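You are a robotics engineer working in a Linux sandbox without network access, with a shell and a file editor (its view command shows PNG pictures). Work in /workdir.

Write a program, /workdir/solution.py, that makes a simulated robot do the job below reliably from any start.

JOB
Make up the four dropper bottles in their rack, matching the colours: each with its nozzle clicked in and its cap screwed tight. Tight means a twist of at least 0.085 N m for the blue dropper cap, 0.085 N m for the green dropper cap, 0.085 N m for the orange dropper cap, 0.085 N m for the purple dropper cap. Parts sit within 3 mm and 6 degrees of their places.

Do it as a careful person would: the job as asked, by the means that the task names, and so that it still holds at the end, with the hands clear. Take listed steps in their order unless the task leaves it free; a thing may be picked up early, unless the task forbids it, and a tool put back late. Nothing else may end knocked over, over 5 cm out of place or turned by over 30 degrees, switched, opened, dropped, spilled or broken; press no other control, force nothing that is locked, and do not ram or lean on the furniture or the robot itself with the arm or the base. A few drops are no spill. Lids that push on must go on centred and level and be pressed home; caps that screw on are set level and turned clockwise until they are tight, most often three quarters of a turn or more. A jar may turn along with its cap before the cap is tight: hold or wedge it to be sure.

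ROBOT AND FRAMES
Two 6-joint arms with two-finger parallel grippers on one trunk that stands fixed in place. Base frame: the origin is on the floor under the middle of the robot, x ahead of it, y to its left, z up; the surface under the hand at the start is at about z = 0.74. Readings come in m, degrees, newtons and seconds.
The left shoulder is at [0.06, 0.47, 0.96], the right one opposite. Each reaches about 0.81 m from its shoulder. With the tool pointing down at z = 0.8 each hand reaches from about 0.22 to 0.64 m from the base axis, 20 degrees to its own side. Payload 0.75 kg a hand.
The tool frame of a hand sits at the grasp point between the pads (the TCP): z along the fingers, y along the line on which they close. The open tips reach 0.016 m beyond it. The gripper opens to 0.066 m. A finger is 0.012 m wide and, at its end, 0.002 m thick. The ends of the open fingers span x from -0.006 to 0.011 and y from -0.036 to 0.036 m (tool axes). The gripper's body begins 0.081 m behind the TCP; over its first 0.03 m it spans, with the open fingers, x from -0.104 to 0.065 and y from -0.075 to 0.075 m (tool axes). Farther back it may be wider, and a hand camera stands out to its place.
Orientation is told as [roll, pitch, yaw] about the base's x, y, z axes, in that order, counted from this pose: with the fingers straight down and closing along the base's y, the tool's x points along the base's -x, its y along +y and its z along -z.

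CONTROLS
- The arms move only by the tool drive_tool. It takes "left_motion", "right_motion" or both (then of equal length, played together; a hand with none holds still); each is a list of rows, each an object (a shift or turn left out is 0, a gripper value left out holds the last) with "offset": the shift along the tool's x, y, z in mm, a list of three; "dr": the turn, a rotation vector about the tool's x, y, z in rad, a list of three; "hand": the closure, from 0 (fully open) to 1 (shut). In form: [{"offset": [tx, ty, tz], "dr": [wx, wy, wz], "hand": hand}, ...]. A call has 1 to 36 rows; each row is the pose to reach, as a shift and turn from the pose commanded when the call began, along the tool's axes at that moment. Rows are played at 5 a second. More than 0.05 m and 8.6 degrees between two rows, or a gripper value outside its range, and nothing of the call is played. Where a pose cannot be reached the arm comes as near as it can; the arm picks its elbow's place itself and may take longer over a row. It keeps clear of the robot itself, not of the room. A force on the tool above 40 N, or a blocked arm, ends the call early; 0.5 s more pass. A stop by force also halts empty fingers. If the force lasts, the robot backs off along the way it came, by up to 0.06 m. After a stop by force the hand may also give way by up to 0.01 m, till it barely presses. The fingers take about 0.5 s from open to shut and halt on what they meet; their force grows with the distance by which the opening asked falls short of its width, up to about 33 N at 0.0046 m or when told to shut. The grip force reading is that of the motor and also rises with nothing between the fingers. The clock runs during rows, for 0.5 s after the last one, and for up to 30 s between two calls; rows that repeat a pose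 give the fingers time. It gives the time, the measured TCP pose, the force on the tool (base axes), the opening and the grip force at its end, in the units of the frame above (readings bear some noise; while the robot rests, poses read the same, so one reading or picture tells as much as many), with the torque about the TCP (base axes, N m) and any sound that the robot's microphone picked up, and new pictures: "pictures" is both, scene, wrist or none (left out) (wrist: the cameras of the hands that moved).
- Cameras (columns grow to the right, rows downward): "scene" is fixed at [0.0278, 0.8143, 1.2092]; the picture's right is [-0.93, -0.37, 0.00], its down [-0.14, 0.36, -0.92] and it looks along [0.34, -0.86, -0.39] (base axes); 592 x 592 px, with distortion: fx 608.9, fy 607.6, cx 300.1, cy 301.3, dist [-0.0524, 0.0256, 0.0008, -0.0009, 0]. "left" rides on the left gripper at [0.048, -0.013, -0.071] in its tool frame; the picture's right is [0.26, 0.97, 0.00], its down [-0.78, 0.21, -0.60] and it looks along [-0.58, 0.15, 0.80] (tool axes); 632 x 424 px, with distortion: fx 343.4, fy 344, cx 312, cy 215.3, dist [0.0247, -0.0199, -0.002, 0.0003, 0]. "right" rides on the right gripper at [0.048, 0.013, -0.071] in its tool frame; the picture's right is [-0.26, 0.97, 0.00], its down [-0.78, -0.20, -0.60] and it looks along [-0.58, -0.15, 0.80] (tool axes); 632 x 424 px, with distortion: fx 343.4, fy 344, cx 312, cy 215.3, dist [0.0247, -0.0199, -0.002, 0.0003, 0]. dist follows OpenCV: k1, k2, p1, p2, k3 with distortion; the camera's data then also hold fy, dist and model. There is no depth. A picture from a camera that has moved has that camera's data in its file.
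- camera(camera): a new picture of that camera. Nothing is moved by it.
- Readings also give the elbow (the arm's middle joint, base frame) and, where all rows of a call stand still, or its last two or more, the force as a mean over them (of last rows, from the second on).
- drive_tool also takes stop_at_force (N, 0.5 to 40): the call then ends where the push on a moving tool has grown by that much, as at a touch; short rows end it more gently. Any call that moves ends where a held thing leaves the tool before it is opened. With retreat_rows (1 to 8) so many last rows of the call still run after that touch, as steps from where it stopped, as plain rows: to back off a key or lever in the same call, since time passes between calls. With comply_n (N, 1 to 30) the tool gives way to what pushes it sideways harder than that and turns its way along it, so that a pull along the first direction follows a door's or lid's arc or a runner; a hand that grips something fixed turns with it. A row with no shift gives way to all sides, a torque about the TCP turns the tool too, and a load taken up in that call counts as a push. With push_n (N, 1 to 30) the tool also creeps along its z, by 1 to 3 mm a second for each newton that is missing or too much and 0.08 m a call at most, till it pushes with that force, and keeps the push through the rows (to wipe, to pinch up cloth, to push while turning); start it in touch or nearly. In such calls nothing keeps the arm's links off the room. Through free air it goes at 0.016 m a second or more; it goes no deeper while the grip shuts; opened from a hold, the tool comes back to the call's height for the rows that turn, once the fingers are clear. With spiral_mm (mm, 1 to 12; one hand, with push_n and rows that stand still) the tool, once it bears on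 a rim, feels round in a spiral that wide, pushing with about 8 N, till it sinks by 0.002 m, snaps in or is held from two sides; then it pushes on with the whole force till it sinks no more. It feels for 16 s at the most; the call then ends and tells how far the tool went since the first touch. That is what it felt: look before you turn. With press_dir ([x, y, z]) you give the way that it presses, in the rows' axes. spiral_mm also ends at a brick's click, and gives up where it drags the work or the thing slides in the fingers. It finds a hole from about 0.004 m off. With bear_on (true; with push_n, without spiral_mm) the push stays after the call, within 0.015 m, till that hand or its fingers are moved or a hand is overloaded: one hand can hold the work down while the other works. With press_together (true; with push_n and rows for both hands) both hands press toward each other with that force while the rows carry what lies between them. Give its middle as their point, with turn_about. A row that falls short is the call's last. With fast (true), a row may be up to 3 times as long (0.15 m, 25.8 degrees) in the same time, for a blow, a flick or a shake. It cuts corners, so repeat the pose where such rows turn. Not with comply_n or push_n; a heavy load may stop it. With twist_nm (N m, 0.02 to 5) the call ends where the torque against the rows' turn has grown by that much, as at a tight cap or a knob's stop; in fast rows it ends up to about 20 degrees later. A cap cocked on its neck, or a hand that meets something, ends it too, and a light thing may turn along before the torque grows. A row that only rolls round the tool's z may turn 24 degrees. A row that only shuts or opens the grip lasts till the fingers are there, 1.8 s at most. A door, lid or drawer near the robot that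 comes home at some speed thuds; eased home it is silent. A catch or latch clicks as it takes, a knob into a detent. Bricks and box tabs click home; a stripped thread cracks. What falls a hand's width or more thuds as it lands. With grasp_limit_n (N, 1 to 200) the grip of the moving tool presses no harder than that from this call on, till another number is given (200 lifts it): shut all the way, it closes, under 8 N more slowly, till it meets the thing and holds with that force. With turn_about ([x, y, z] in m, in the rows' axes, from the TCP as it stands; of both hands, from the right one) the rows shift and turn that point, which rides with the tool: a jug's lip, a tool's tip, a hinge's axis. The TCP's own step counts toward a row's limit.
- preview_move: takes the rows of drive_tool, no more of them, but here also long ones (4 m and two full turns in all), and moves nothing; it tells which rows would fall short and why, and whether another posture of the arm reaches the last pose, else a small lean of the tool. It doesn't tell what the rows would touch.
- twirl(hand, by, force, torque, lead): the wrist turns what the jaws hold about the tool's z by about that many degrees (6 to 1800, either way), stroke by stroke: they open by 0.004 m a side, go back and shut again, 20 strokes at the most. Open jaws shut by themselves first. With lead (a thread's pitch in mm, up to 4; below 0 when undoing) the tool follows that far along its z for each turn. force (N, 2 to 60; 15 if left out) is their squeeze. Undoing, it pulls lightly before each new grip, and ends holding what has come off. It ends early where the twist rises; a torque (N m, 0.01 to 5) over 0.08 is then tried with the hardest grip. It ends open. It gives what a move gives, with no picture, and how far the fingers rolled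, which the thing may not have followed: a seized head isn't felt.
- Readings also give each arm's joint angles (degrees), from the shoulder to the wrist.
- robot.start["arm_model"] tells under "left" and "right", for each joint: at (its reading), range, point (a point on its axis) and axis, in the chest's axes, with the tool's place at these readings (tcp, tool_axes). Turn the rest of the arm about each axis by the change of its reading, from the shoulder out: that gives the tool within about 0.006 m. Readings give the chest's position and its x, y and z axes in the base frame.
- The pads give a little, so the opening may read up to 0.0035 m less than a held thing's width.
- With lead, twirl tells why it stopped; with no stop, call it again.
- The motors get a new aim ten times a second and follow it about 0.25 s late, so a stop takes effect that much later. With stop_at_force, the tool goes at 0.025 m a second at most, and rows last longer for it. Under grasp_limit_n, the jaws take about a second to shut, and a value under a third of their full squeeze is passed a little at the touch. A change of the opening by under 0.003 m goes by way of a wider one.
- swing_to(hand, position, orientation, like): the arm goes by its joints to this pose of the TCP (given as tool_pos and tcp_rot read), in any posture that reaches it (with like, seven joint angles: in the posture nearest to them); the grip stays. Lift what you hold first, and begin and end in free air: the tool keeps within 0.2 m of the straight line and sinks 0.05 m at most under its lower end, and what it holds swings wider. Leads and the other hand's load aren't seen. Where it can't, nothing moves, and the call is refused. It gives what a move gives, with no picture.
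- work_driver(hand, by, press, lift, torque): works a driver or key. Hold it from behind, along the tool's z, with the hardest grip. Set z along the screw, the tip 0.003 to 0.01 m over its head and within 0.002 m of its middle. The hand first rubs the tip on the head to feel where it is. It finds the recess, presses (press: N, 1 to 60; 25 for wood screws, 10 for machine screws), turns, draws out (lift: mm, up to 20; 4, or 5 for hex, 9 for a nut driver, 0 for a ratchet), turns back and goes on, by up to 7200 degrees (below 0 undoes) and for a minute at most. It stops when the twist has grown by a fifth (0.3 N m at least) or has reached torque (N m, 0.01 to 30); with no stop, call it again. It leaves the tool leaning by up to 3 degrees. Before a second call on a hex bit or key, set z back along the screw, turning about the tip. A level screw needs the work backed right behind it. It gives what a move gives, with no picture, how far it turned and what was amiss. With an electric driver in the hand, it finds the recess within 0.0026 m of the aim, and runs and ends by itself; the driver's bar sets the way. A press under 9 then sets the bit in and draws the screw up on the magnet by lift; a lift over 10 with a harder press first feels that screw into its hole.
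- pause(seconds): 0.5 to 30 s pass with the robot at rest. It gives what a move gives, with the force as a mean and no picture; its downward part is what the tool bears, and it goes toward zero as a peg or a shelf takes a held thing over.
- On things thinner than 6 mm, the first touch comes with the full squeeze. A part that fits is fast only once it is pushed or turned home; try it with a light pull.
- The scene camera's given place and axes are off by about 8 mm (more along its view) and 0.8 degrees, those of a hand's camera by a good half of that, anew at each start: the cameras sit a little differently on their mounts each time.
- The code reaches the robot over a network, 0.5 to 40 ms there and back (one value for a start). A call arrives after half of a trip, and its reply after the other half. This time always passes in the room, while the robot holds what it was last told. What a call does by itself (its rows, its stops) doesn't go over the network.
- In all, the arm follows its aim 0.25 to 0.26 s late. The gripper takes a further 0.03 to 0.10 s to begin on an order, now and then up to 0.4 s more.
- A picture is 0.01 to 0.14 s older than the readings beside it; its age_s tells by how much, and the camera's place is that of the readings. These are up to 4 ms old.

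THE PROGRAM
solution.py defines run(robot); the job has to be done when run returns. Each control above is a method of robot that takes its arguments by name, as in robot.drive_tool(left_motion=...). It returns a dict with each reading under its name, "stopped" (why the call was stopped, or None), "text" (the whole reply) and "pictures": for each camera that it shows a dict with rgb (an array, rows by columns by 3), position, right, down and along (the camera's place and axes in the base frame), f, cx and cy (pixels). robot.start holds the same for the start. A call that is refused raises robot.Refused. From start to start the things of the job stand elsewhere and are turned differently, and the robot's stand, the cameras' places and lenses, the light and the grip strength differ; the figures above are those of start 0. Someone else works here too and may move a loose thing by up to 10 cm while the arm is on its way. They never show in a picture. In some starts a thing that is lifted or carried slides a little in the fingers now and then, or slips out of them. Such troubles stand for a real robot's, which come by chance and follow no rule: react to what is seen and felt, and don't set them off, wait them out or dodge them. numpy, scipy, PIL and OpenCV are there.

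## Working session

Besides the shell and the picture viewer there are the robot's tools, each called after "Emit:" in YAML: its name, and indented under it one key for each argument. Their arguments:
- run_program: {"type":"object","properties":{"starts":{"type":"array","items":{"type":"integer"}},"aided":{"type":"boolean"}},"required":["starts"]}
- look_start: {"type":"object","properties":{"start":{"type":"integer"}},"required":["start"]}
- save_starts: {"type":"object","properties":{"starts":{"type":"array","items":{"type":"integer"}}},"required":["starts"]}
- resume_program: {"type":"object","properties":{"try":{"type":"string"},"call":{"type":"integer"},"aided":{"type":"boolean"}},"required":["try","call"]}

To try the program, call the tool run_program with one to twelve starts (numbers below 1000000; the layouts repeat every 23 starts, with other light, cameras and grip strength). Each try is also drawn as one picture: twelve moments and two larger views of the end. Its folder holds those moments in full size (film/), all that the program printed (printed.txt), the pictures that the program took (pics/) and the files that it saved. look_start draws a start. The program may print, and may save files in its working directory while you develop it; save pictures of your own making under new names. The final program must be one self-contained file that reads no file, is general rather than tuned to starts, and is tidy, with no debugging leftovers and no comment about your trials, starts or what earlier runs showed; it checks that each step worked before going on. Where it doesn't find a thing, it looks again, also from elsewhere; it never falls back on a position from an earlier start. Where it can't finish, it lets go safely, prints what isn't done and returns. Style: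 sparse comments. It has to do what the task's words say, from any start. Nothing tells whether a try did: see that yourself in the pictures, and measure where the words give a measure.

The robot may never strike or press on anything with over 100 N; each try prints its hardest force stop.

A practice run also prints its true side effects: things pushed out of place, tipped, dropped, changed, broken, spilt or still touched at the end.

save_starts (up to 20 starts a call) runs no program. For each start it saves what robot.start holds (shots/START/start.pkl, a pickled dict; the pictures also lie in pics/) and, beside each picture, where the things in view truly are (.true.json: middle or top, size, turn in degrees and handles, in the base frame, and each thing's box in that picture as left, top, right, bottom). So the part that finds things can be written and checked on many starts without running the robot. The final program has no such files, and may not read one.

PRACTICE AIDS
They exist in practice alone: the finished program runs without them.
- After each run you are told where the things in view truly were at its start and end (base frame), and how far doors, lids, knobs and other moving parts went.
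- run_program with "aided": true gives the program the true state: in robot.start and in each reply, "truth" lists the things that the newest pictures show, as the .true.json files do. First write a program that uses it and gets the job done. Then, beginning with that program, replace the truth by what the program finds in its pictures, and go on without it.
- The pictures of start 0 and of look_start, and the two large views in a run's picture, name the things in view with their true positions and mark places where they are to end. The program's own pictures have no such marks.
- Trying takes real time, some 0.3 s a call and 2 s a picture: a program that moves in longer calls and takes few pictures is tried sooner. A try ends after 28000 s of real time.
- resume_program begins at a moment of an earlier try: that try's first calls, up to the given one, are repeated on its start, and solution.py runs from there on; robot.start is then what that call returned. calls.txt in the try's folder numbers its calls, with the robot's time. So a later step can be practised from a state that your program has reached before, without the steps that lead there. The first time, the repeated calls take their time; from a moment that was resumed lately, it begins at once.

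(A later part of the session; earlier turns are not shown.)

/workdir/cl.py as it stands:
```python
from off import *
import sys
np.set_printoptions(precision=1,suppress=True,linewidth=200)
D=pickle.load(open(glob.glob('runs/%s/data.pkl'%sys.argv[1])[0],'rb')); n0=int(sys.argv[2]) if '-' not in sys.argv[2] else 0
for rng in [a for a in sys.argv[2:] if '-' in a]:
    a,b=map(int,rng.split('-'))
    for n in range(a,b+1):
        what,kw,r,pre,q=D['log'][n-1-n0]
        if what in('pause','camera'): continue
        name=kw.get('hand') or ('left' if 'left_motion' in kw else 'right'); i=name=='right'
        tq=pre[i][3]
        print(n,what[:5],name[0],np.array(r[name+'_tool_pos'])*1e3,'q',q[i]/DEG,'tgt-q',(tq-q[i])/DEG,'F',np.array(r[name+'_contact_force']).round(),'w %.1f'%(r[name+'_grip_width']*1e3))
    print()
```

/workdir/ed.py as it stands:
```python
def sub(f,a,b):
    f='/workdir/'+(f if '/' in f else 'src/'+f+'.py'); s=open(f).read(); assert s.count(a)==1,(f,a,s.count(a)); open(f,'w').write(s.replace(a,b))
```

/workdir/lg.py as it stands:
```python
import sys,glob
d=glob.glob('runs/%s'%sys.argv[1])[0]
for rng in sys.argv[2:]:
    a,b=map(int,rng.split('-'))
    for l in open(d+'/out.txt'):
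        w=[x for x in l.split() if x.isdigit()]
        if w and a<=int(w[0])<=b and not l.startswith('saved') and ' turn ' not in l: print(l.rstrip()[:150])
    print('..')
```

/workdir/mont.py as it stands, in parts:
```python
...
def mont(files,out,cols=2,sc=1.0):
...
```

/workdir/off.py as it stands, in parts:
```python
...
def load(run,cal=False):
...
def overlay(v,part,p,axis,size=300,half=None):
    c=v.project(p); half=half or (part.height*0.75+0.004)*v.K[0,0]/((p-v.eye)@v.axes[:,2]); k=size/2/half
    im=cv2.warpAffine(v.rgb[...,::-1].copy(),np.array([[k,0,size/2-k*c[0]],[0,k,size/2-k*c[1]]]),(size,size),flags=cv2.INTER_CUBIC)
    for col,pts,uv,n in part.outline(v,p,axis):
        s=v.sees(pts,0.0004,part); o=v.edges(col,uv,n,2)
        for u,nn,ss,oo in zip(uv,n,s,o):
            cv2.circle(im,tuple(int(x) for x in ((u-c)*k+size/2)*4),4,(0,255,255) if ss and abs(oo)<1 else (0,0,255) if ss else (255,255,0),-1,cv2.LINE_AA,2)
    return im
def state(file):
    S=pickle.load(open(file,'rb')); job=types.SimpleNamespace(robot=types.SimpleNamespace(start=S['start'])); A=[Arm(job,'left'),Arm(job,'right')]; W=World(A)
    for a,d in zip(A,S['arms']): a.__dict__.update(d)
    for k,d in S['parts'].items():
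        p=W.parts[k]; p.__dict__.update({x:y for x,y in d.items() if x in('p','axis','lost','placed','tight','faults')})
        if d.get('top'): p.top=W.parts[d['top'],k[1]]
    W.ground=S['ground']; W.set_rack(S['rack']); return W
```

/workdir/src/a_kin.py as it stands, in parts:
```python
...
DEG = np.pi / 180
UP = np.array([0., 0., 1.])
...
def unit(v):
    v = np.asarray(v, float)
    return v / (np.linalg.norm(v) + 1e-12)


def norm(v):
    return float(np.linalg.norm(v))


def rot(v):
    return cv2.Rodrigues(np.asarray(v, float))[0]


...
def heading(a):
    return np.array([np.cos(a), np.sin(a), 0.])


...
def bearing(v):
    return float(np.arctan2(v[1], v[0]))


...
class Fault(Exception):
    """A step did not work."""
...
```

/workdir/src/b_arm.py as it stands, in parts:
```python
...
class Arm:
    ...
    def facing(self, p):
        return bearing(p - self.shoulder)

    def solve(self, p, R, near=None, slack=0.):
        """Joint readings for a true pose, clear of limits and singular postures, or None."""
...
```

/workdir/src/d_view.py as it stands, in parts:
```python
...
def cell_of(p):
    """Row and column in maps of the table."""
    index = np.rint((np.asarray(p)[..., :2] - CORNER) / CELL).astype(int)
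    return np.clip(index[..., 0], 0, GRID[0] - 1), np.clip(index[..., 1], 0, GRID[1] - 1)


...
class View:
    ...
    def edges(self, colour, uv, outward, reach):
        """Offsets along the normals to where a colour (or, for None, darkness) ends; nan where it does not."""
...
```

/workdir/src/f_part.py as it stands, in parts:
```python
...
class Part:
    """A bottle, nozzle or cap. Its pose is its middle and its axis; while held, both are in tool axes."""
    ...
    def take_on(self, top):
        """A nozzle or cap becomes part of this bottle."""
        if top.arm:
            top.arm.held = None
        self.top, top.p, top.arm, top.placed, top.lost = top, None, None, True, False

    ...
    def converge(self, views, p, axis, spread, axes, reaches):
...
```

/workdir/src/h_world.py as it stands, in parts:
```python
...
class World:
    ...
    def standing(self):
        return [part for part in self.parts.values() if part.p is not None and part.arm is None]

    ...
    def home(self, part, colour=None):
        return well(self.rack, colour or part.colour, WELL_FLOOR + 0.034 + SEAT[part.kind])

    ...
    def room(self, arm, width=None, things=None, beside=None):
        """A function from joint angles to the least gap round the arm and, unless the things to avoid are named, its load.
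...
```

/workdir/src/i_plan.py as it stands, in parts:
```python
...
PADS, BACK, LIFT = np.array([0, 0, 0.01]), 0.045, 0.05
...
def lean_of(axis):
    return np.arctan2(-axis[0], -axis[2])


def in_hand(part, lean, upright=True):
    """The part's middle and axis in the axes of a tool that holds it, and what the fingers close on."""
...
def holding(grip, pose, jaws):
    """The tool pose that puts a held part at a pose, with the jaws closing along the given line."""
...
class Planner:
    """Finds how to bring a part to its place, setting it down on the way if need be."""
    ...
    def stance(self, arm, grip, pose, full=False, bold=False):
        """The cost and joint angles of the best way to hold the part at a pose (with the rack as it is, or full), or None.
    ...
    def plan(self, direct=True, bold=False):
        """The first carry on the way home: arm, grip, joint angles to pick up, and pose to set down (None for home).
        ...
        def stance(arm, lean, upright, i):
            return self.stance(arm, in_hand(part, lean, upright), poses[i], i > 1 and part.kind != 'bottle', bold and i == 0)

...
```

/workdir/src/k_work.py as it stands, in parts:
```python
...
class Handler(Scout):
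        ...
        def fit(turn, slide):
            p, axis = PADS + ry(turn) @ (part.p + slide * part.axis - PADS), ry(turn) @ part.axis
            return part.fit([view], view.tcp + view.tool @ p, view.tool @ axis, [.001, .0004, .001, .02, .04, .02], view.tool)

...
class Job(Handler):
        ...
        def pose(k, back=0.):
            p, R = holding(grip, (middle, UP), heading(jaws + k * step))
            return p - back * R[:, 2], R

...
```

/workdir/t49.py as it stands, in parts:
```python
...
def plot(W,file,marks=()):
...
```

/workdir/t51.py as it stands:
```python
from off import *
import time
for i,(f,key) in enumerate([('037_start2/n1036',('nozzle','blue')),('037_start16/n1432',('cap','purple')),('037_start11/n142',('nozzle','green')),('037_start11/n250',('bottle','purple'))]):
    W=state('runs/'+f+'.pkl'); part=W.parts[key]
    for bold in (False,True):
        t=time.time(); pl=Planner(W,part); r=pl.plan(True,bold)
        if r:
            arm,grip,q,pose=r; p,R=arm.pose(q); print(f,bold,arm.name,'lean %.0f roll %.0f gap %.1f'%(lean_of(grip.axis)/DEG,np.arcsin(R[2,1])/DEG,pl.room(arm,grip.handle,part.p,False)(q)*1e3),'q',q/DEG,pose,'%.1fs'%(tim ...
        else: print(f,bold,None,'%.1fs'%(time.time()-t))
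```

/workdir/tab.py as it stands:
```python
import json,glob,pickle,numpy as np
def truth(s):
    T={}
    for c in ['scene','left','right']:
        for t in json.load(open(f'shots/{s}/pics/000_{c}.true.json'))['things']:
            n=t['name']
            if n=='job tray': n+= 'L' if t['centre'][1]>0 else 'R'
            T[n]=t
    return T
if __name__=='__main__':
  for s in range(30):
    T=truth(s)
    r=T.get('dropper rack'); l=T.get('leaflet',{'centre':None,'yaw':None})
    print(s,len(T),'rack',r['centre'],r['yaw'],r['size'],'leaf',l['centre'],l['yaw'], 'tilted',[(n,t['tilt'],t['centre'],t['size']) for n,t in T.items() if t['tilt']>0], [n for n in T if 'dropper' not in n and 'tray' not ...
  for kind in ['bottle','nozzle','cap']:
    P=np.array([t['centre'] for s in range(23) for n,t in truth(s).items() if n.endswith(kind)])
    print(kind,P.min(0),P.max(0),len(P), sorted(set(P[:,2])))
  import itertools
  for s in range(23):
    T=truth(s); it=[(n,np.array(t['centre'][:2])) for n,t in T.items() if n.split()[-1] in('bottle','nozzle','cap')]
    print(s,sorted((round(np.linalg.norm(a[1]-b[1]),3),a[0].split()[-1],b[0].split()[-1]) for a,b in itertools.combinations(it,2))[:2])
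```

```bash
cd /workdir; python lg.py 038_start3 679-800 929-1005; python lg.py 038_start11 676-720 1029-1045; python cl.py 038_start11 679-688 711-717
```

```text
684 hover purple cap [ 602.8 -181.2  761. ] 0.92 err [-3.2 -1.2 -1. ] t0 y-94
688 gripped purple cap  0.0  r loc [0.4 0.  5. ] lean 18/0 w 20.7 F 0
693 held purple cap [ 456.2 -280.6  799.5] 0.46 err [-4.8 -0.6 -0.5] t0 y83 r loc [-2.3 -1.   5.4] lean 19/0 w 20.7 F 3
-- 709 purple cap clock 765 real 1120
715 hover purple cap [ 459.3 -281.   762.2] 0.90 err [-3.7 -1.   0.2] t0 y84
720 gripped purple cap  0.0  r loc [-6.   0.   5.3] lean 44/0 w 20.5 F -1
726 held purple cap [591.9  22.8 870.3] 0.62 err [-2.1 -1.2  0.3] t0 y100 r loc [-6.1  0.2  5.1] lean 43/1 w 20.5 F 4
726 home purple bottle [605.8   6.  779.7] 0.92 err [-3.2 -1.  -0.3] t0 y116
743 felt purple cap [605.7   5.9 823.4] 2.7 err [-2.3 -1.1 -0.6] t0 y100 rel [0. 0.] bt0 F 6
747 held purple cap [606.1   5.3 874.8] 0.57 err [-1.9 -1.7 -0.2] t0 y100 r loc [-6.1  0.   5.3] lean 41/1 w 20.8 F -8
751 held purple cap [546.4 -15.1 817.9] 0.59 err [-2.6 -1.1 -0.1] t2 y116 r loc [-7.1  0.2  4.7] lean 41/1 w 20.8 F 14
779 stock blue bottle [525.3 159.4 780.2] 0.88 err [-2.7 -1.6  0.2] t0 y115
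779 stock green bottle [552.5 107.9 780.3] 0.78 err [-2.5 -2.1  0.3] t0 y116
779 stock orange bottle [578.4  56.8 779.8] 0.82 err [-2.6 -2.2 -0.2] t0 y59
779 stock purple bottle [605.6   4.2 784.1] 0.08 err [60.6 20.2 10.1] t0 y127
779 stock purple bottle [605.7   4.1 783.4] 0.10 err [60.7 20.1  9.4] t0 y127
-- 779 purple cap clock 0 real 1233
779 FAULT Fault no way to take hold of a part @ fetch < attempt
796 stock blue bottle [525.1 159.4 780.3] 0.88 err [-2.9 -1.6  0.3] t0 y115
796 stock green bottle [552.3 107.7 780.3] 0.78 err [-2.7 -2.3  0.3] t0 y116
796 stock orange bottle [578.2  56.7 779.8] 0.82 err [-2.8 -2.3 -0.2] t0 y59
-- 796 purple bottle clock 0 real 1262
796 FAULT Fault no way to take hold of a part @ fetch < attempt
..
929 home orange bottle [576.3  57.6 781.6] 0.72 err [-4.7 -1.4  1.6] t0 y-97
-- 929 orange cap clock 0 real 1511
932 hover orange bottle [576.1  57.7 782. ] 0.71 err [-4.9 -1.3  2. ] t0 y-97
938 gripped orange bottle  0.0  l loc [16.  -0.  41.1] lean 28/0 w 20.9 F -1
944 held orange bottle [380.6  99.5 879.8] 0.74 err [-4.4 -1.5  2.8] t1 y-93 l loc [16.2 -0.6 41.6] lean 30/1 w 20.9 F 1
952 join orange bottle [373.3  86.8 868.8] 0.75 err [-11.7 -14.2  -8.2] t0 y-93 l loc [ 16.5 -14.5  52.8] lean 25/11 w 20.9 F 1
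957 gripped orange bottle  0.0  r loc [1.7 0.  5. ] lean 91/0 w 27.4 F 1
964 join orange bottle [361.5  91.3 886.2] 0.39 err [-22.5  -9.7   9.2] t1 y-93 r loc [-14.7  13.4   0. ] lean 95/-14 w 27.4 F -0
964 FAULT Fault the orange bottle is not seen in the other hand @ join_in < tighten < seat_bottle < fetch < attempt
970 held orange bottle [376.3  92.2 920.5] 0.58 err [-6.7 -7.8 -2.5] t1 y-93 r loc [-4.3  1.2 11.3] lean 82/-0 w 27.4 F -9
976 held orange bottle [382.4 -39.3 779.9] 0.69 err [-4.6 -1.3  3.9] t87 y-95 r loc [-6.4  0.5 15. ] lean 80/-1 w 27.4 F 3
1003 stock blue bottle [525.  159.5 780.2] 0.87 err [-3.  -1.5  0.2] t0 y115
1003 stock green bottle [552.3 107.9 780.2] 0.76 err [-2.7 -2.1  0.2] t0 y116
-- 1003 orange bottle clock 0 real 1636
..
679 hover purple cap [ 335.  -213.3  761.8] 0.87 err [-1.   2.7 -0.2] t0 y90
686 FAULT Fault the purple cap is not in the fingers @ check_grip < close_on < pick < fetch < attempt
706 stock blue bottle [443.6 176.9 780. ] 0.84 err [-3.4  3.9 -0. ] t0 y134
706 stock green bottle [438.6 119.8 780.2] 0.74 err [-2.4  3.8  0.2] t0 y15
706 stock orange bottle [433.   61.6 780.4] 0.75 err [-3.   3.6  0.4] t0 y-1
706 stock purple bottle [427.    3.3 779.8] 0.61 err [-2.   3.3 -0.2] t0 y165
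-- 706 purple cap clock 0 real 1203
712 hover purple cap [ 336.5 -213.3  762. ] 0.90 err [-1.5  2.7 -0. ] t0 y91
716 FAULT Fault the purple cap is not in the fingers @ check_grip < close_on < pick < fetch < attempt
..
1029 home blue bottle [444.  176.9 779.7] 0.92 err [-3.   2.9 -0.3] t0 y127
-- 1029 blue bottle clock 0 real 1753
1036 hover purple cap [ 337.9 -213.1  761.5] 0.90 err [-1.1  2.9 -0.5] t0 y92
1040 gripped purple cap  0.0  r loc [-2.4 -0.   4.6] lean 18/-0 w 23.8 F -1
1045 held purple cap [444.1  -8.3 866. ] 0.68 err [-1.9  2.7  1. ] t3 y-117 r loc [-1.5  0.   8. ] lean 16/-2 w 21.1 F 4
1045 home purple bottle [427.2   3.5 780.4] 0.92 err [-1.8  3.5  0.4] t0 y165
..
680 drive r [ 334.5 -209.5  779. ] q [ 49.3  32.6 102.2 -12.9  60.  150.2] tgt-q [-0.2  0.1 -0.4  0.3  0.3 -0.4] F [1. 2. 4.] w 38.1
681 drive r [ 336.2 -212.6  767.4] q [ 48.7  34.  102.6 -12.8  58.2 150.2] tgt-q [ 0.1 -0.1  0.  -0.1  0.2 -0.1] F [1. 2. 4.] w 38.1
682 drive r [ 336.  -212.4  765.9] q [ 48.7  34.2 102.6 -12.8  58.  150.3] tgt-q [-0.  -0.1  0.1 -0.1  0.1 -0.1] F [2. 3. 5.] w 38.1
683 drive r [ 336.2 -214.3  765.9] q [ 48.6  34.2 102.6 -12.9  58.2 150.4] tgt-q [ 0.2 -0.1  0.1 -0.1 -0.2 -0.3] F [-1. -1. -1.] w 38.1
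684 drive r [ 335.2 -212.5  765.3] q [ 48.6  34.2 102.6 -12.4  58.  150.2] tgt-q [ 0.1 -0.2  0.1 -0.5  0.1 -0.1] F [-1. -2.  1.] w 38.1
685 drive r [ 335.7 -213.5  765.8] q [ 48.6  34.2 102.7 -12.7  58.1 150.4] tgt-q [ 0.1 -0.1  0.  -0.2 -0.  -0.3] F [ 1.  2. -6.] w 38.1
686 drive r [ 335.7 -213.9  766.1] q [ 48.6  34.2 102.6 -12.8  58.3 150. ] tgt-q [-0.  -0.   0.1  0.1 -0.3  0.5] F [-1. -1. -0.] w 24.1
687 drive r [ 335.7 -213.9  766.1] q [ 48.6  34.2 102.6 -12.8  58.3 149.7] tgt-q [ 0.  -0.   0.  -0.  -0.   0.2] F [-3. -3.  1.] w 24.1
688 drive r [ 335.7 -213.8  766.1] q [ 48.6  34.2 102.6 -12.7  58.2 149.7] tgt-q [ 0.   0.  -0.  -0.1  0.1  0.3] F [-1. -1. -0.] w 38.2

713 drive r [ 337.1 -207.6  779.1] q [ 49.2  33.  101.3 -12.6  60.5 150. ] tgt-q [-0.2 -0.2  0.1  0.1  0.  -0.3] F [1. 2. 4.] w 38.2
714 drive r [ 336.8 -213.8  768.4] q [ 48.6  33.8 102.6 -13.   58.4 150. ] tgt-q [ 0.   0.2 -0.3  0.2  0.2  0. ] F [2. 3. 4.] w 38.2
715 drive r [ 336.9 -213.6  765.7] q [ 48.6  34.2 102.6 -13.1  58.  150. ] tgt-q [-0.1 -0.  -0.2  0.2  0.2  0. ] F [2. 2. 4.] w 38.2
716 drive r [ 337.  -213.8  765.7] q [ 48.6  34.2 102.5 -13.   58.1 149.9] tgt-q [ 0.1 -0.   0.  -0.1 -0.1  0.1] F [-1. -1. -1.] w 24.3
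717 drive r [ 337.  -213.8  765.7] q [ 48.6  34.2 102.5 -13.   58.1 149.9] tgt-q [0. 0. 0. 0. 0. 0.] F [-0. -2. -1.] w 24.3
```

```bash
cd /workdir; cat > t54.py <<'E'
from off import *
from mont import mont
D,A,V=load('runs/038_start3',True); byn={v.n:v for v in V}; ims=[]
N=D['notes']
for i,(n,what,name,p,axis,score,T) in enumerate(N):
    if n in(952,964) and what=='join':
        v=byn[n]; part=Part('bottle','orange'); c=np.array(T[name]['centre'])+[-.004,-.001,.002]
        ims+=[v.rgb[...,::-1].copy(),overlay(v,part,p,axis,424,130),overlay(v,part,c,UP,424,130)]
        for sp in (.005,):
            for reaches in ([.01,.006,.003,.002,.001,.001],[.003,.002,.001,.001]):
                r=part.converge([v],c,UP,[sp]*3+[.04]*3,np.eye(3),reaches); print(n,(r[0]-c)*1e3,r[1],r[2])
        print((p-v.eye)@v.axes,(c-v.eye)@v.axes)
mont(ims,'v/m.png',3,.8)
for run in sorted(glob.glob('runs/03[678]_*')):
    D=pickle.load(open(run+'/data.pkl','rb')); print(run,*['%.2f:%.0f'%(s,norm(p-T[name]['centre'])*1e3) for n,what,name,p,axis,s,T in D['notes'] if what=='join'])
E
python t54.py
```

```text
952 [ -7.71 -13.19 -10.25] [0.11 0.17 0.98] 0.7506464051835205
952 [-4.43 -6.93 -5.91] [0.02 0.1  0.99] 0.7015514467569446
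[-0.   -0.03  0.11] [ 0.   -0.03  0.13]
964 [ 0.33 -0.84  2.36] [-0.06  0.11  0.99] 0.338823267459048
964 [ 0.24 -0.87  2.84] [-0.05  0.11  0.99] 0.3777115688613945
[ 0.   -0.07  0.13] [ 0.01 -0.06  0.15]
runs/036_start20 0.79:3 0.84:3 0.72:2 0.89:3 0.87:3 0.74:2 0.83:3 0.87:3 0.79:3 0.85:3 0.86:3 0.70:2
runs/036_start3 0.61:19 0.37:26 0.85:5 0.87:5 0.76:3 0.80:4 0.75:4 0.71:4 0.87:5 0.87:4 0.79:3
runs/036_start6 0.89:3 0.89:3 0.84:3 0.82:3 0.88:3 0.86:3 0.88:3 0.90:3 0.85:3 0.80:3 0.87:3 0.82:2
runs/036_start8 0.83:2 0.83:3 0.71:2 0.90:2 0.84:1 0.76:1 0.74:1 0.70:1 0.82:1 0.84:1 0.81:1 0.80:1
runs/037_start10
runs/037_start11 0.88:4 0.87:3 0.82:4 0.86:3 0.84:4 0.84:4
runs/037_start16 0.89:2 0.83:3 0.78:1 0.84:2 0.69:1 0.82:1 0.87:2 0.83:1 0.84:2
runs/037_start2 0.85:5 0.84:6 0.73:4 0.91:5 0.86:5 0.77:4 0.81:3 0.87:4 0.73:4
runs/038_start11 0.88:4 0.88:3 0.79:4 0.80:4 0.81:4 0.78:4 0.87:4 0.84:4 0.83:4 0.78:4 0.84:4 0.74:4
runs/038_start21 0.83:5 0.84:6 0.74:6 0.89:7 0.89:7 0.78:6 0.86:5 0.85:7 0.74:7 0.82:7 0.80:6 0.76:6
runs/038_start3 0.75:20 0.39:26 0.86:9 0.88:5 0.81:4 0.82:4 0.67:4 0.75:4 0.87:5 0.85:4 0.81:4
runs/038_start5 0.88:6 0.89:6 0.76:6 0.80:6 0.71:6 0.67:7 0.89:7 0.85:6 0.85:6 0.74:6 0.86:6 0.75:6
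```

View /workdir/v/m.png

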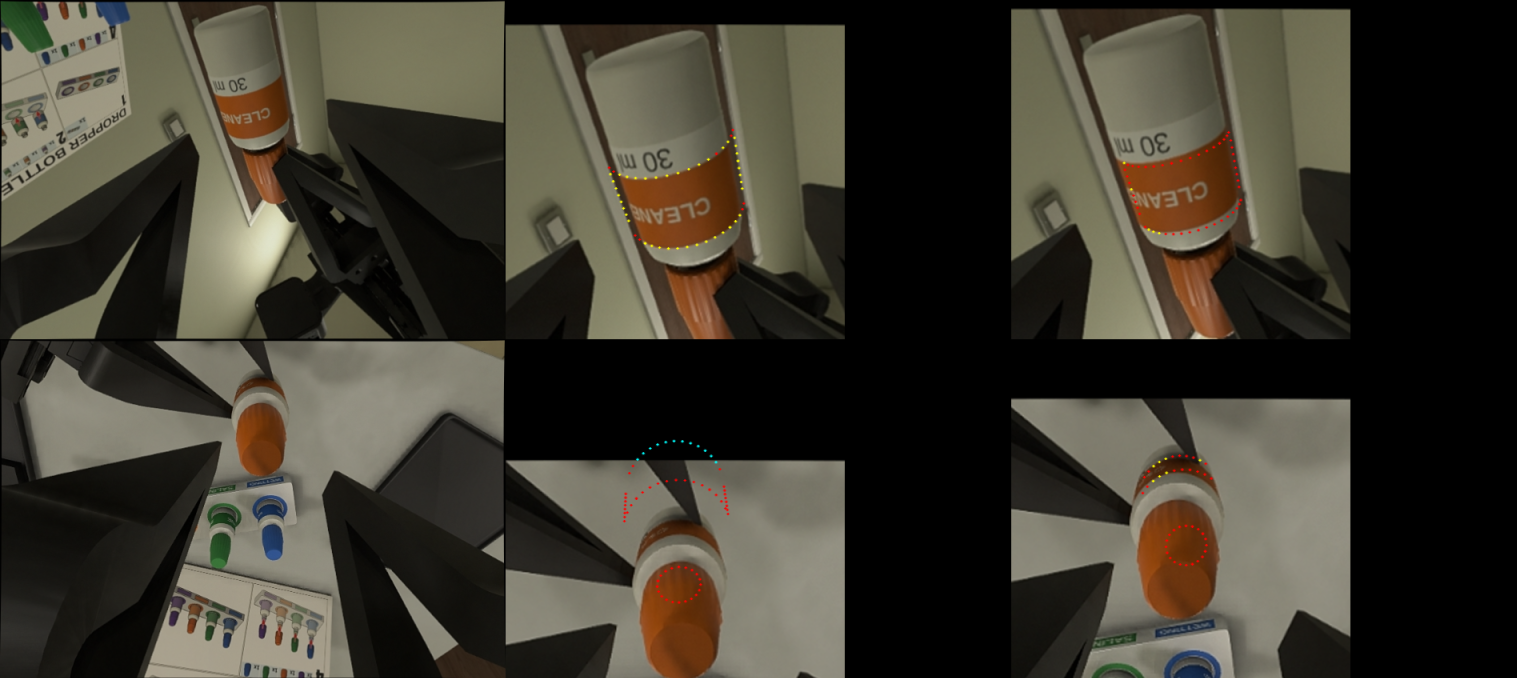

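```bash
cd /workdir; cat > t55.py <<'E'
from off import *
np.set_printoptions(precision=1,suppress=True,linewidth=170)
for run in ['runs/036_start3','runs/038_start3','runs/038_start21','runs/038_start5','runs/036_start8']:
    D,A,V=load(run,True); byn={v.n:v for v in V}; last=None; k=0; print(run)
    for n,what,name,p,axis,score,T in D['notes']:
        if what=='held': last=(p,axis); k=0
        if what=='join':
            v=byn[n]; col=name.split()[0]; part=Part('bottle',col,top=Part('cap',col) if k else None)
            if k==0:
                a=part.fit([v],*last,[.005,.005,.0004,.04,.04,.04],v.axes,.01); b=part.converge([v],*a[:2],[.002]*3+[.04]*3,v.axes,[.001,.001])
                print(n,k,'now %.2f'%score,(p-last[0])@v.axes*1e3,'frozen %.2f'%a[2],(a[0]-last[0])@v.axes*1e3,a[1]/DEG,'then %.2f'%b[2],(b[0]-last[0])@v.axes*1e3,b[1]/DEG)
            else: print(n,k,'now %.2f'%score,(p-last[0])@v.axes*1e3)
            k+=1; last=(p,axis)
E
python t55.py | cut -c1-190
cat > t56.py <<'E'
from off import *
np.set_printoptions(precision=1,suppress=True,linewidth=170)
W=state('runs/038_start3/n709.pkl'); D=pickle.load(open('runs/038_start3/data.pkl','rb')); arm=W.arms[1]; arm.q=D['log'][742][4][1]; W.arms[0].q=W.arms[0].rest
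bottle=W.parts['bottle','purple']; cap=W.parts['cap','purple']; cap.p=None; print(arm.q/DEG)
for lean in (43,47,50):
    grip=in_hand(cap,lean); middle=np.array([.6057,.0059,.8224]); jaws=bearing(arm.pose()[1][:,1]); room=W.room(arm,.032,[p for p in W.standing() if p is not bottle])
    out=[]
    for k in range(-6,7):
        p,R=holding(grip,(middle,UP),heading(jaws+k*7.5*DEG)); q=arm.solve(p,R,arm.q,4*DEG); b=arm.solve(p-BACK*R[:,2],R,arm.q)
        out.append('%d:'%k+('-' if q is None else '%.0f,%.0f,%.0f%s'%(q[2]/DEG,q[4]/DEG,room(q)*1e3,'' if b is not None else 'B')))
    print(lean,*out)
W=state('runs/038_start3/n1342.pkl'); b=W.parts['bottle','purple']; cap=W.parts['cap','purple']; print(b.p,b.lost,cap.p,cap.lost,cap.placed)
b.take_on(cap); b.p=W.home(b); b.placed=True; r=Planner(W,b).plan(); print(r and (r[0].name,lean_of(r[1].axis)/DEG,r[2]/DEG,r[3]))
E
python t56.py
```

```text
runs/036_start3
1213 0 now 0.61 [ -2.9   2.  -16.5] frozen 0.90 [-0.6 -0.1 -0.6] [-0.5  0.1 57.3] then 0.89 [-0.8  0.2 -2.9] [-0.1  1.  57.3]
1223 1 now 0.37 [  7.    2.3 -19.1]
1362 0 now 0.85 [-0.9  0.4 -1.6] frozen 0.87 [-0.9  0.2 -0.3] [ 0.  -0.7 57.3] then 0.85 [-0.9  0.3 -1.5] [ 0.2 -0.5 57.3]
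1373 1 now 0.87 [ 0.8  2.4 -0.6]
1423 2 now 0.76 [ 0.4  0.6 -0.2]
1498 0 now 0.80 [-0.2  0.6 -0.3] frozen 0.80 [-0.2  0.6 -0.1] [-0.5  0.  57.3] then 0.80 [-0.2  0.6 -0.3] [-0.5  0.1 57.3]
1510 1 now 0.75 [ 0.3  1.5 -0.9]
1540 2 now 0.71 [0.7 0.3 1.2]
1597 0 now 0.87 [-1.4 -0.9 -1.4] frozen 0.89 [-1.3 -1.  -0.3] [-1.1 -0.8 57.3] then 0.87 [-1.4 -0.9 -1.2] [-0.9 -0.4 57.3]
1613 1 now 0.87 [0.  0.9 0.5]
1648 2 now 0.79 [0.8 0.8 0. ]
runs/038_start3
952 0 now 0.75 [ -2.6   0.  -18.2] frozen 0.58 [-0.2 -2.  -0.3] [-2.7  1.5 57.2] then 0.69 [-1.1 -1.1 -7.8] [ 0.4  4.9 57.1]
964 1 now 0.39 [  7.6   2.4 -20. ]
1077 0 now 0.86 [-0.5 -0.2 -6.6] frozen 0.76 [-0.4 -0.7 -0.7] [-1.2  0.  57.3] then 0.86 [-0.5 -0.3 -5.7] [-0.   2.6 57.2]
1092 1 now 0.88 [ 3.   6.3 -1.5]
1128 2 now 0.81 [ 0.6 -0.5 -0.7]
1185 0 now 0.82 [-0.1  0.1 -0.3] frozen 0.82 [-0.1  0.  -0.1] [-0.3 -0.2 57.3] then 0.82 [-0.1  0.1 -0.3] [-0.3 -0.1 57.3]
1197 1 now 0.67 [-0.5  2.5 -0.6]
1227 2 now 0.75 [0.8 0.3 0.2]
1278 0 now 0.87 [ 0.4  0.3 -0.6] frozen 0.87 [ 0.4  0.2 -0.1] [-0.8 -0.2 57.3] then 0.87 [ 0.4  0.2 -0.6] [-0.8 -0.  57.3]
1288 1 now 0.85 [ 0.5  1.7 -1.3]
1307 2 now 0.81 [ 0.6 -0.5 -0.5]
runs/038_start21
884 0 now 0.83 [ 0.1 -1.8 -2.8] frozen 0.83 [ 0.1 -2.1 -0.5] [-1.3 -0.9 57.3] then 0.83 [ 0.1 -1.8 -2.5] [-0.9 -0.2 57.3]
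896 1 now 0.84 [-0.2  2.4 -1. ]
932 2 now 0.74 [0.3 0.1 1.5]
998 0 now 0.89 [ 1.4 -0.8 -1. ] frozen 0.89 [ 1.4 -0.9 -0.2] [ 0.4 -0.2 57.3] then 0.89 [ 1.4 -0.8 -0.9] [ 0.4 -0.4 57.3]
1011 1 now 0.89 [ 2.   1.5 -5.2]
1043 2 now 0.78 [ 1.  -0.1  0. ]
1117 0 now 0.86 [ 1.6 -0.3  0.5] frozen 0.86 [ 1.6 -0.3  0.1] [-1.2  0.6 57.3] then 0.86 [ 1.6 -0.3  0.4] [-1.2  0.6 57.3]
1132 1 now 0.85 [-1.2  3.2 -1.5]
1152 2 now 0.74 [ 0.5  0.9 -0.1]
1219 0 now 0.82 [ 1.2 -3.6 -1.8] frozen 0.83 [ 1.2 -3.9 -0.3] [ 0.   1.5 57.3] then 0.82 [ 1.2 -3.7 -1.5] [ 0.1  1.1 57.3]
1234 1 now 0.80 [ 0.3  0.1 -3. ]
1256 2 now 0.76 [-0.4  1.5 -0.7]
runs/038_start5
789 0 now 0.88 [-0.5 -0.6  0. ] frozen 0.88 [-0.5 -0.6  0. ] [-2.4  1.  57.2] then 0.88 [-0.5 -0.6  0. ] [-2.4  1.  57.2]
800 1 now 0.89 [ 0.5  0.5 -1.6]
829 2 now 0.76 [ 0.3  0.9 -0. ]
890 0 now 0.80 [-0.4 -0.6  0. ] frozen 0.80 [-0.4 -0.6 -0. ] [-0.1 -0.  57.3] then 0.80 [-0.4 -0.6  0. ] [-0.1 -0.  57.3]
904 1 now 0.71 [ 1.   1.2 -2.2]
937 2 now 0.67 [ 0.6 -1.8 -0.1]
1022 0 now 0.89 [-0.6 -2.3 -2.5] frozen 0.90 [-0.6 -2.7 -0.4] [-1.3  1.7 57.3] then 0.89 [-0.6 -2.4 -2.2] [-1.   1.3 57.3]
1039 1 now 0.85 [-1.5  3.6 -5. ]
1077 2 now 0.85 [-0.5 -1.3 -0.5]
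1132 0 now 0.74 [-1.  -1.8 -1. ] frozen 0.73 [-1.  -2.  -0.1] [-0.9  1.  57.3] then 0.73 [-1.  -1.9 -0.8] [-0.8  0.9 57.3]
1146 1 now 0.86 [-2.7  4.5 -4.6]
1175 2 now 0.75 [-0.4  0.2 -2.5]
runs/036_start8
821 0 now 0.83 [ 1.3 -2.1 -0.7] frozen 0.82 [ 1.3 -2.2 -0.1] [-0.7  0.1 57.3] then 0.83 [ 1.3 -2.1 -0.6] [-0.6 -0.  57.3]
834 1 now 0.83 [-0.1  2.7 -4.6]
862 2 now 0.71 [ 0.3 -0.3 -0.2]
926 0 now 0.90 [ 0.6 -1.   0. ] frozen 0.90 [ 0.6 -1.  -0. ] [-0.6 -1.3 57.3] then 0.90 [ 0.6 -1.  -0.1] [-0.6 -1.3 57.3]
939 1 now 0.84 [-0.6  2.4 -2.8]
961 2 now 0.76 [0.2 1.6 0.7]
1028 0 now 0.74 [ 0.  -3.3 -1.3] frozen 0.76 [ 0.1 -3.6 -0.2] [-0.9 -1.3 57.3] then 0.74 [ 0.  -3.4 -1.1] [-0.8 -1.  57.3]
1041 1 now 0.70 [-0.6  1.  -0.4]
1059 2 now 0.82 [ 0.8  2.4 -0.2]
1115 0 now 0.84 [ 0.1 -0.9 -0.5] frozen 0.85 [ 0.1 -1.  -0.1] [-0.1 -0.6 57.3] then 0.84 [ 0.1 -0.9 -0.4] [-0.1 -0.4 57.3]
1130 1 now 0.81 [ 0.   2.5 -2.8]
1159 2 now 0.80 [-0.   0.3 -0.4]
[40.9 61.5 44.2  1.9 30.4 -0.4]
43 -6:- -5:- -4:- -3:- -2:39,37,23 -1:42,33,25 0:43,31,26 1:42,33,25 2:38,37,24 3:- 4:- 5:- 6:-
47 -6:- -5:- -4:- -3:40,36,21 -2:46,29,24 -1:49,25,25 0:50,23,26 1:49,25,26 2:45,30,25 3:40,37,23 4:- 5:- 6:-
50 -6:- -5:- -4:36,42,17 -3:45,32,21 -2:50,25,24 -1:53,19,26 0:54,17,27B 1:53,20,26 2:50,25,25 3:44,33,24 4:- 5:- 6:-
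[ 0.5 -0.   0.8] False [ 0.5 -0.   0.8] True False
('right', np.float64(45.0), array([41.2, 60.3, 47.7, -0.5, 26.3,  1.5]), None)
```

```bash
cd /workdir; cat > e4.py <<'E'
from ed import sub
sub('k_work','''        p, axis, score = model.fit([view], *bottle.pose(), [.005] * 3 + [.04] * 3, reach=0.01)
''','''        depth = 0.005 if model is bottle else 0.0004  # From the side, things in the room behind may pass for the label's edges.
        p, axis, score = model.fit([view], *bottle.pose(), [.005, .005, depth, .04, .04, .04], view.axes, 0.01)
''')
sub('k_work','''            while (q := arm.solve(*pose(k + way), before)) is not None and arm.solve(*pose(k + way, BACK), q) is not None:
                if room(q) < 0.003 or abs(q - before).max() > 20 * DEG:
                    break
''','''            while (q := arm.solve(*pose(k + way), before, 3 * DEG)) is not None and abs(q - before).max() < 20 * DEG:
                if room(q) < 0.003 or arm.solve(*pose(k + way, BACK), q, 3 * DEG) is None:
                    break
''')
sub('k_work','''        if spans[1] - spans[0] < 3:
            raise Fault('no room to turn the ' + cap.name)
''','')
sub('k_work','''        while turned * step < 420 * DEG:
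''','''        while turned < min(420 * DEG / step, 12 * (spans[1] - spans[0])):
''')
sub('c_hand','''        corners, skin = [], []
''','''        skin = [np.linspace([x, -h, .016], [x, h, .016], 9) for x in (-.005, .005)]  # What the tips sweep as they shut.
''')
sub('c_hand','''            corners.append(v)
''','')
sub('c_hand','''        self.corners = np.unique(np.vstack(corners).round(4), axis=0)
''','')
E
python e4.py; grep -n "corners" src/*.py | grep -v f_part; cat > t57.py <<'E'
from off import *
W=state('runs/038_start11/n675.pkl'); part=W.parts['cap','purple']; r=Planner(W,part).plan(); arm,grip,q,pose=r; print(arm.name,lean_of(grip.axis)/DEG,'jaws',arm.pose(q)[1][:,1],pose)
E
python t57.py; python t51.py | cut -c1-120; cat t24.py | head -40
```

```text
right 18.0 jaws [ 1.   -0.03 -0.  ] None
037_start2/n1036 False None 4.7s
037_start2/n1036 True left lean 62 roll -8 gap 3.4 q [-30.31  56.31  67.63 -49.22  63.53 -57.76] (array([0.38, 0.06, 0.7
037_start16/n1432 False right lean 138 roll -0 gap 5.1 q [ 49.11  57.41  65.37 -41.52  25.86  53.54] (array([ 0.32, -0.0
037_start16/n1432 True right lean 126 roll 8 gap 6.1 q [45.43 59.85 55.13 -7.75 36.96 25.1 ] (array([ 0.36, -0.1 ,  0.75
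037_start11/n142 False right lean -126 roll -0 gap 3.2 q [41.58 51.06 71.92 28.93 50.86 96.2 ] (array([ 0.36, -0.12,  0.
037_start11/n142 True right lean -114 roll 8 gap 3.1 q [ 46.97  48.61  74.39  10.2   45.11 109.97] (array([ 0.36, -0.12,
037_start11/n250 False None 4.9s
037_start11/n250 True left lean 126 roll -8 gap 9.0 q [-48.18  61.19  53.27  33.27  45.13 -84.  ] (array([ 0.34, -0.02, 
from off import *
from tab import truth
import time,sys
def tpose(t):
    y=t['yaw']*DEG; k=t['tilt']*DEG
    return np.array(t['centre']),np.array([np.sin(k)*np.cos(y),np.sin(k)*np.sin(y),np.cos(k)])
AX={8:-13,21:178,11:105,6:0,20:0}
def world_of(s):
    T=truth(s); W=World([L,Rr]); r=T['dropper rack']; rack=np.r_[r['centre'][:2],r['yaw']*DEG]; G=np.full(GRID,TABLE)
    for k in('job trayL','job trayR'):
        if k in T:
            i=within_box(np.array(T[k]['centre']),T[k]['yaw']*DEG,T[k]['size'][:2]); G[i>-.002]=TRAY_RIM; G[i>.008]=TRAY_FLOOR
            if k[-1]=='R': G[(i>0)&(abs((CELLS-T[k]['centre'][:2])@heading(T[k]['yaw']*DEG+np.pi/2)[:2]-.047)<.019)]=TRAY_STRIP
    l=T.get('leaflet')
    if l:
        loc=(CELLS-l['centre'][:2])@rz(l['yaw']*DEG)[:2,:2]; G=np.where(abs(loc[...,0])<.225,np.maximum(G,np.minimum(TABLE+(loc[...,1]+.103)*1.5,1.01)),G)
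    W.ground=G; W.set_rack(rack)
    for (k,c),P in W.parts.items():
        t=T.get('%s dropper %s'%(c,k))
        if t: P.p,P.axis=tpose(t)
        if t and t['tilt']==101: P.axis=rz(AX.get(s,0)*DEG)@ry(101*DEG)@UP
    return W
if __name__=='__main__':
  L.q,Rr.q=L.rest,Rr.rest
  for s in map(int,sys.argv[1:]) if sys.argv[1:] else range(23):
    W=world_of(s); out=''; t0=time.time()
    def go(P,direct=True):
        global out
        for n in range(5 if direct else 1):
            try: arm,g,q,to=Planner(W,P).plan(direct)
            except TypeError: out+='FAIL(%s %s)'%(P.name,P.p); return None,None
            out+='%s%.0f'%(arm.name[0],lean_of(g.axis)/DEG)+('!' if q[2]<50*DEG else '')
            if to is None: return arm,g
            P.p,P.axis=to
    for P in W.parts.values():
        if P.kind!='bottle' and P.p is not None and Planner(W,P).shut_in(): out+=' move %s:'%P.name; go(P,False)
    for (k,c),P in W.parts.items():
        out+=' '
        if P.p is None: out+='?'
        else: go(P)
```

```bash
cd /workdir; cat > t57.py <<'E'
from off import *
W=state('runs/038_start11/n675.pkl'); part=W.parts['cap','purple']; pl=Planner(W,part); print(part.p*1e3)
print([(x,round(W.heights[cell_of(np.array([x/1e3,part.p[1]]))]*1e3)) for x in range(306,346,2)])
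arm=W.arms[1]
for lean in (0,6,12,18,24):
    grip=in_hand(part,lean); pose=part.pose(); facing=heading(arm.facing(pose[0])); sq=unit(np.cross(UP,facing)); out=[]
    for turn in range(-180,180,15):
        p,R=holding(grip,pose,rot(UP*turn*DEG)@sq); q=arm.solve(p,R)
        if q is not None: out.append('%d:%.0f'%(bearing(R[:,1])/DEG,pl.room(arm,'cap',pose[0],False)(q)*1e3))
    s=pl.stance(arm,grip,pose); h=pl.stance(arm,grip,(W.home(part),UP)); print(lean,*out,'=>',s and '%.1f'%s[0],h and '%.1f'%h[0])
E
python t57.py
```

```text
[ 334.28 -212.69  762.02]
[(306, 740), (308, 740), (310, 740), (312, 740), (314, 752), (316, 752), (318, 752), (320, 752), (322, 752), (324, 744), (326, 744), (328, 744), (330, 744), (332, 744), (334, 744), (336, 744), (338, 744), (340, 744), (342, 744), (344, 744)]
0 -31:0 -16:3 -1:3 13:3 28:3 43:1 58:1 73:1 88:0 103:0 118:0 133:0 148:0 163:3 178:3 -166:3 -151:3 -136:1 -121:1 -106:1 -91:0 -76:0 -61:0 => 6.5 None
6 -31:1 -16:1 -1:3 13:3 28:3 43:1 58:1 73:-0 88:-0 103:-0 118:-0 133:-0 148:-0 163:3 178:4 -166:3 -151:3 -136:-0 -121:-0 -106:-0 -91:-0 -76:-0 -61:-0 => 6.4 None
12 -16:2 -1:3 13:3 28:3 43:1 58:-0 73:-1 88:-1 103:-1 118:-1 133:-1 148:-1 163:3 178:3 -166:3 -151:3 -136:-1 -121:-1 -106:-1 -91:-1 -76:-1 => 7.2 1.3
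18 -16:3 -1:3 13:3 28:2 43:1 58:-1 73:-1 88:-1 103:-1 163:2 178:3 -166:3 -151:2 -136:-1 -121:-1 -106:-1 -91:-1 -76:-1 => 7.6 0.0
24 -16:3 -1:3 13:3 28:3 43:1 58:-1 73:-1 88:-1 103:-1 163:0 178:3 -166:3 -151:1 -136:-1 -121:-1 -106:-1 -91:-1 -76:-1 => 7.5 0.0
```

```bash
cd /workdir; python - <<'E'
from t49 import *
from mont import mont
W=state('runs/038_start11/n675.pkl'); plot(W,'v/p0.png')
D=pickle.load(open('runs/038_start11/data.pkl','rb'))
ims=[p[2]['rgb'][...,::-1].copy() for p in D['pics'] if p[0] in(679,35,38)]
ims=[((i/255.)**.55*255).astype(np.uint8) for i in ims]
mont([cv2.resize(cv2.imread('v/p0.png'),(632,395))]+ims,'v/m.png',2)
E
```

```text
(no output)
```

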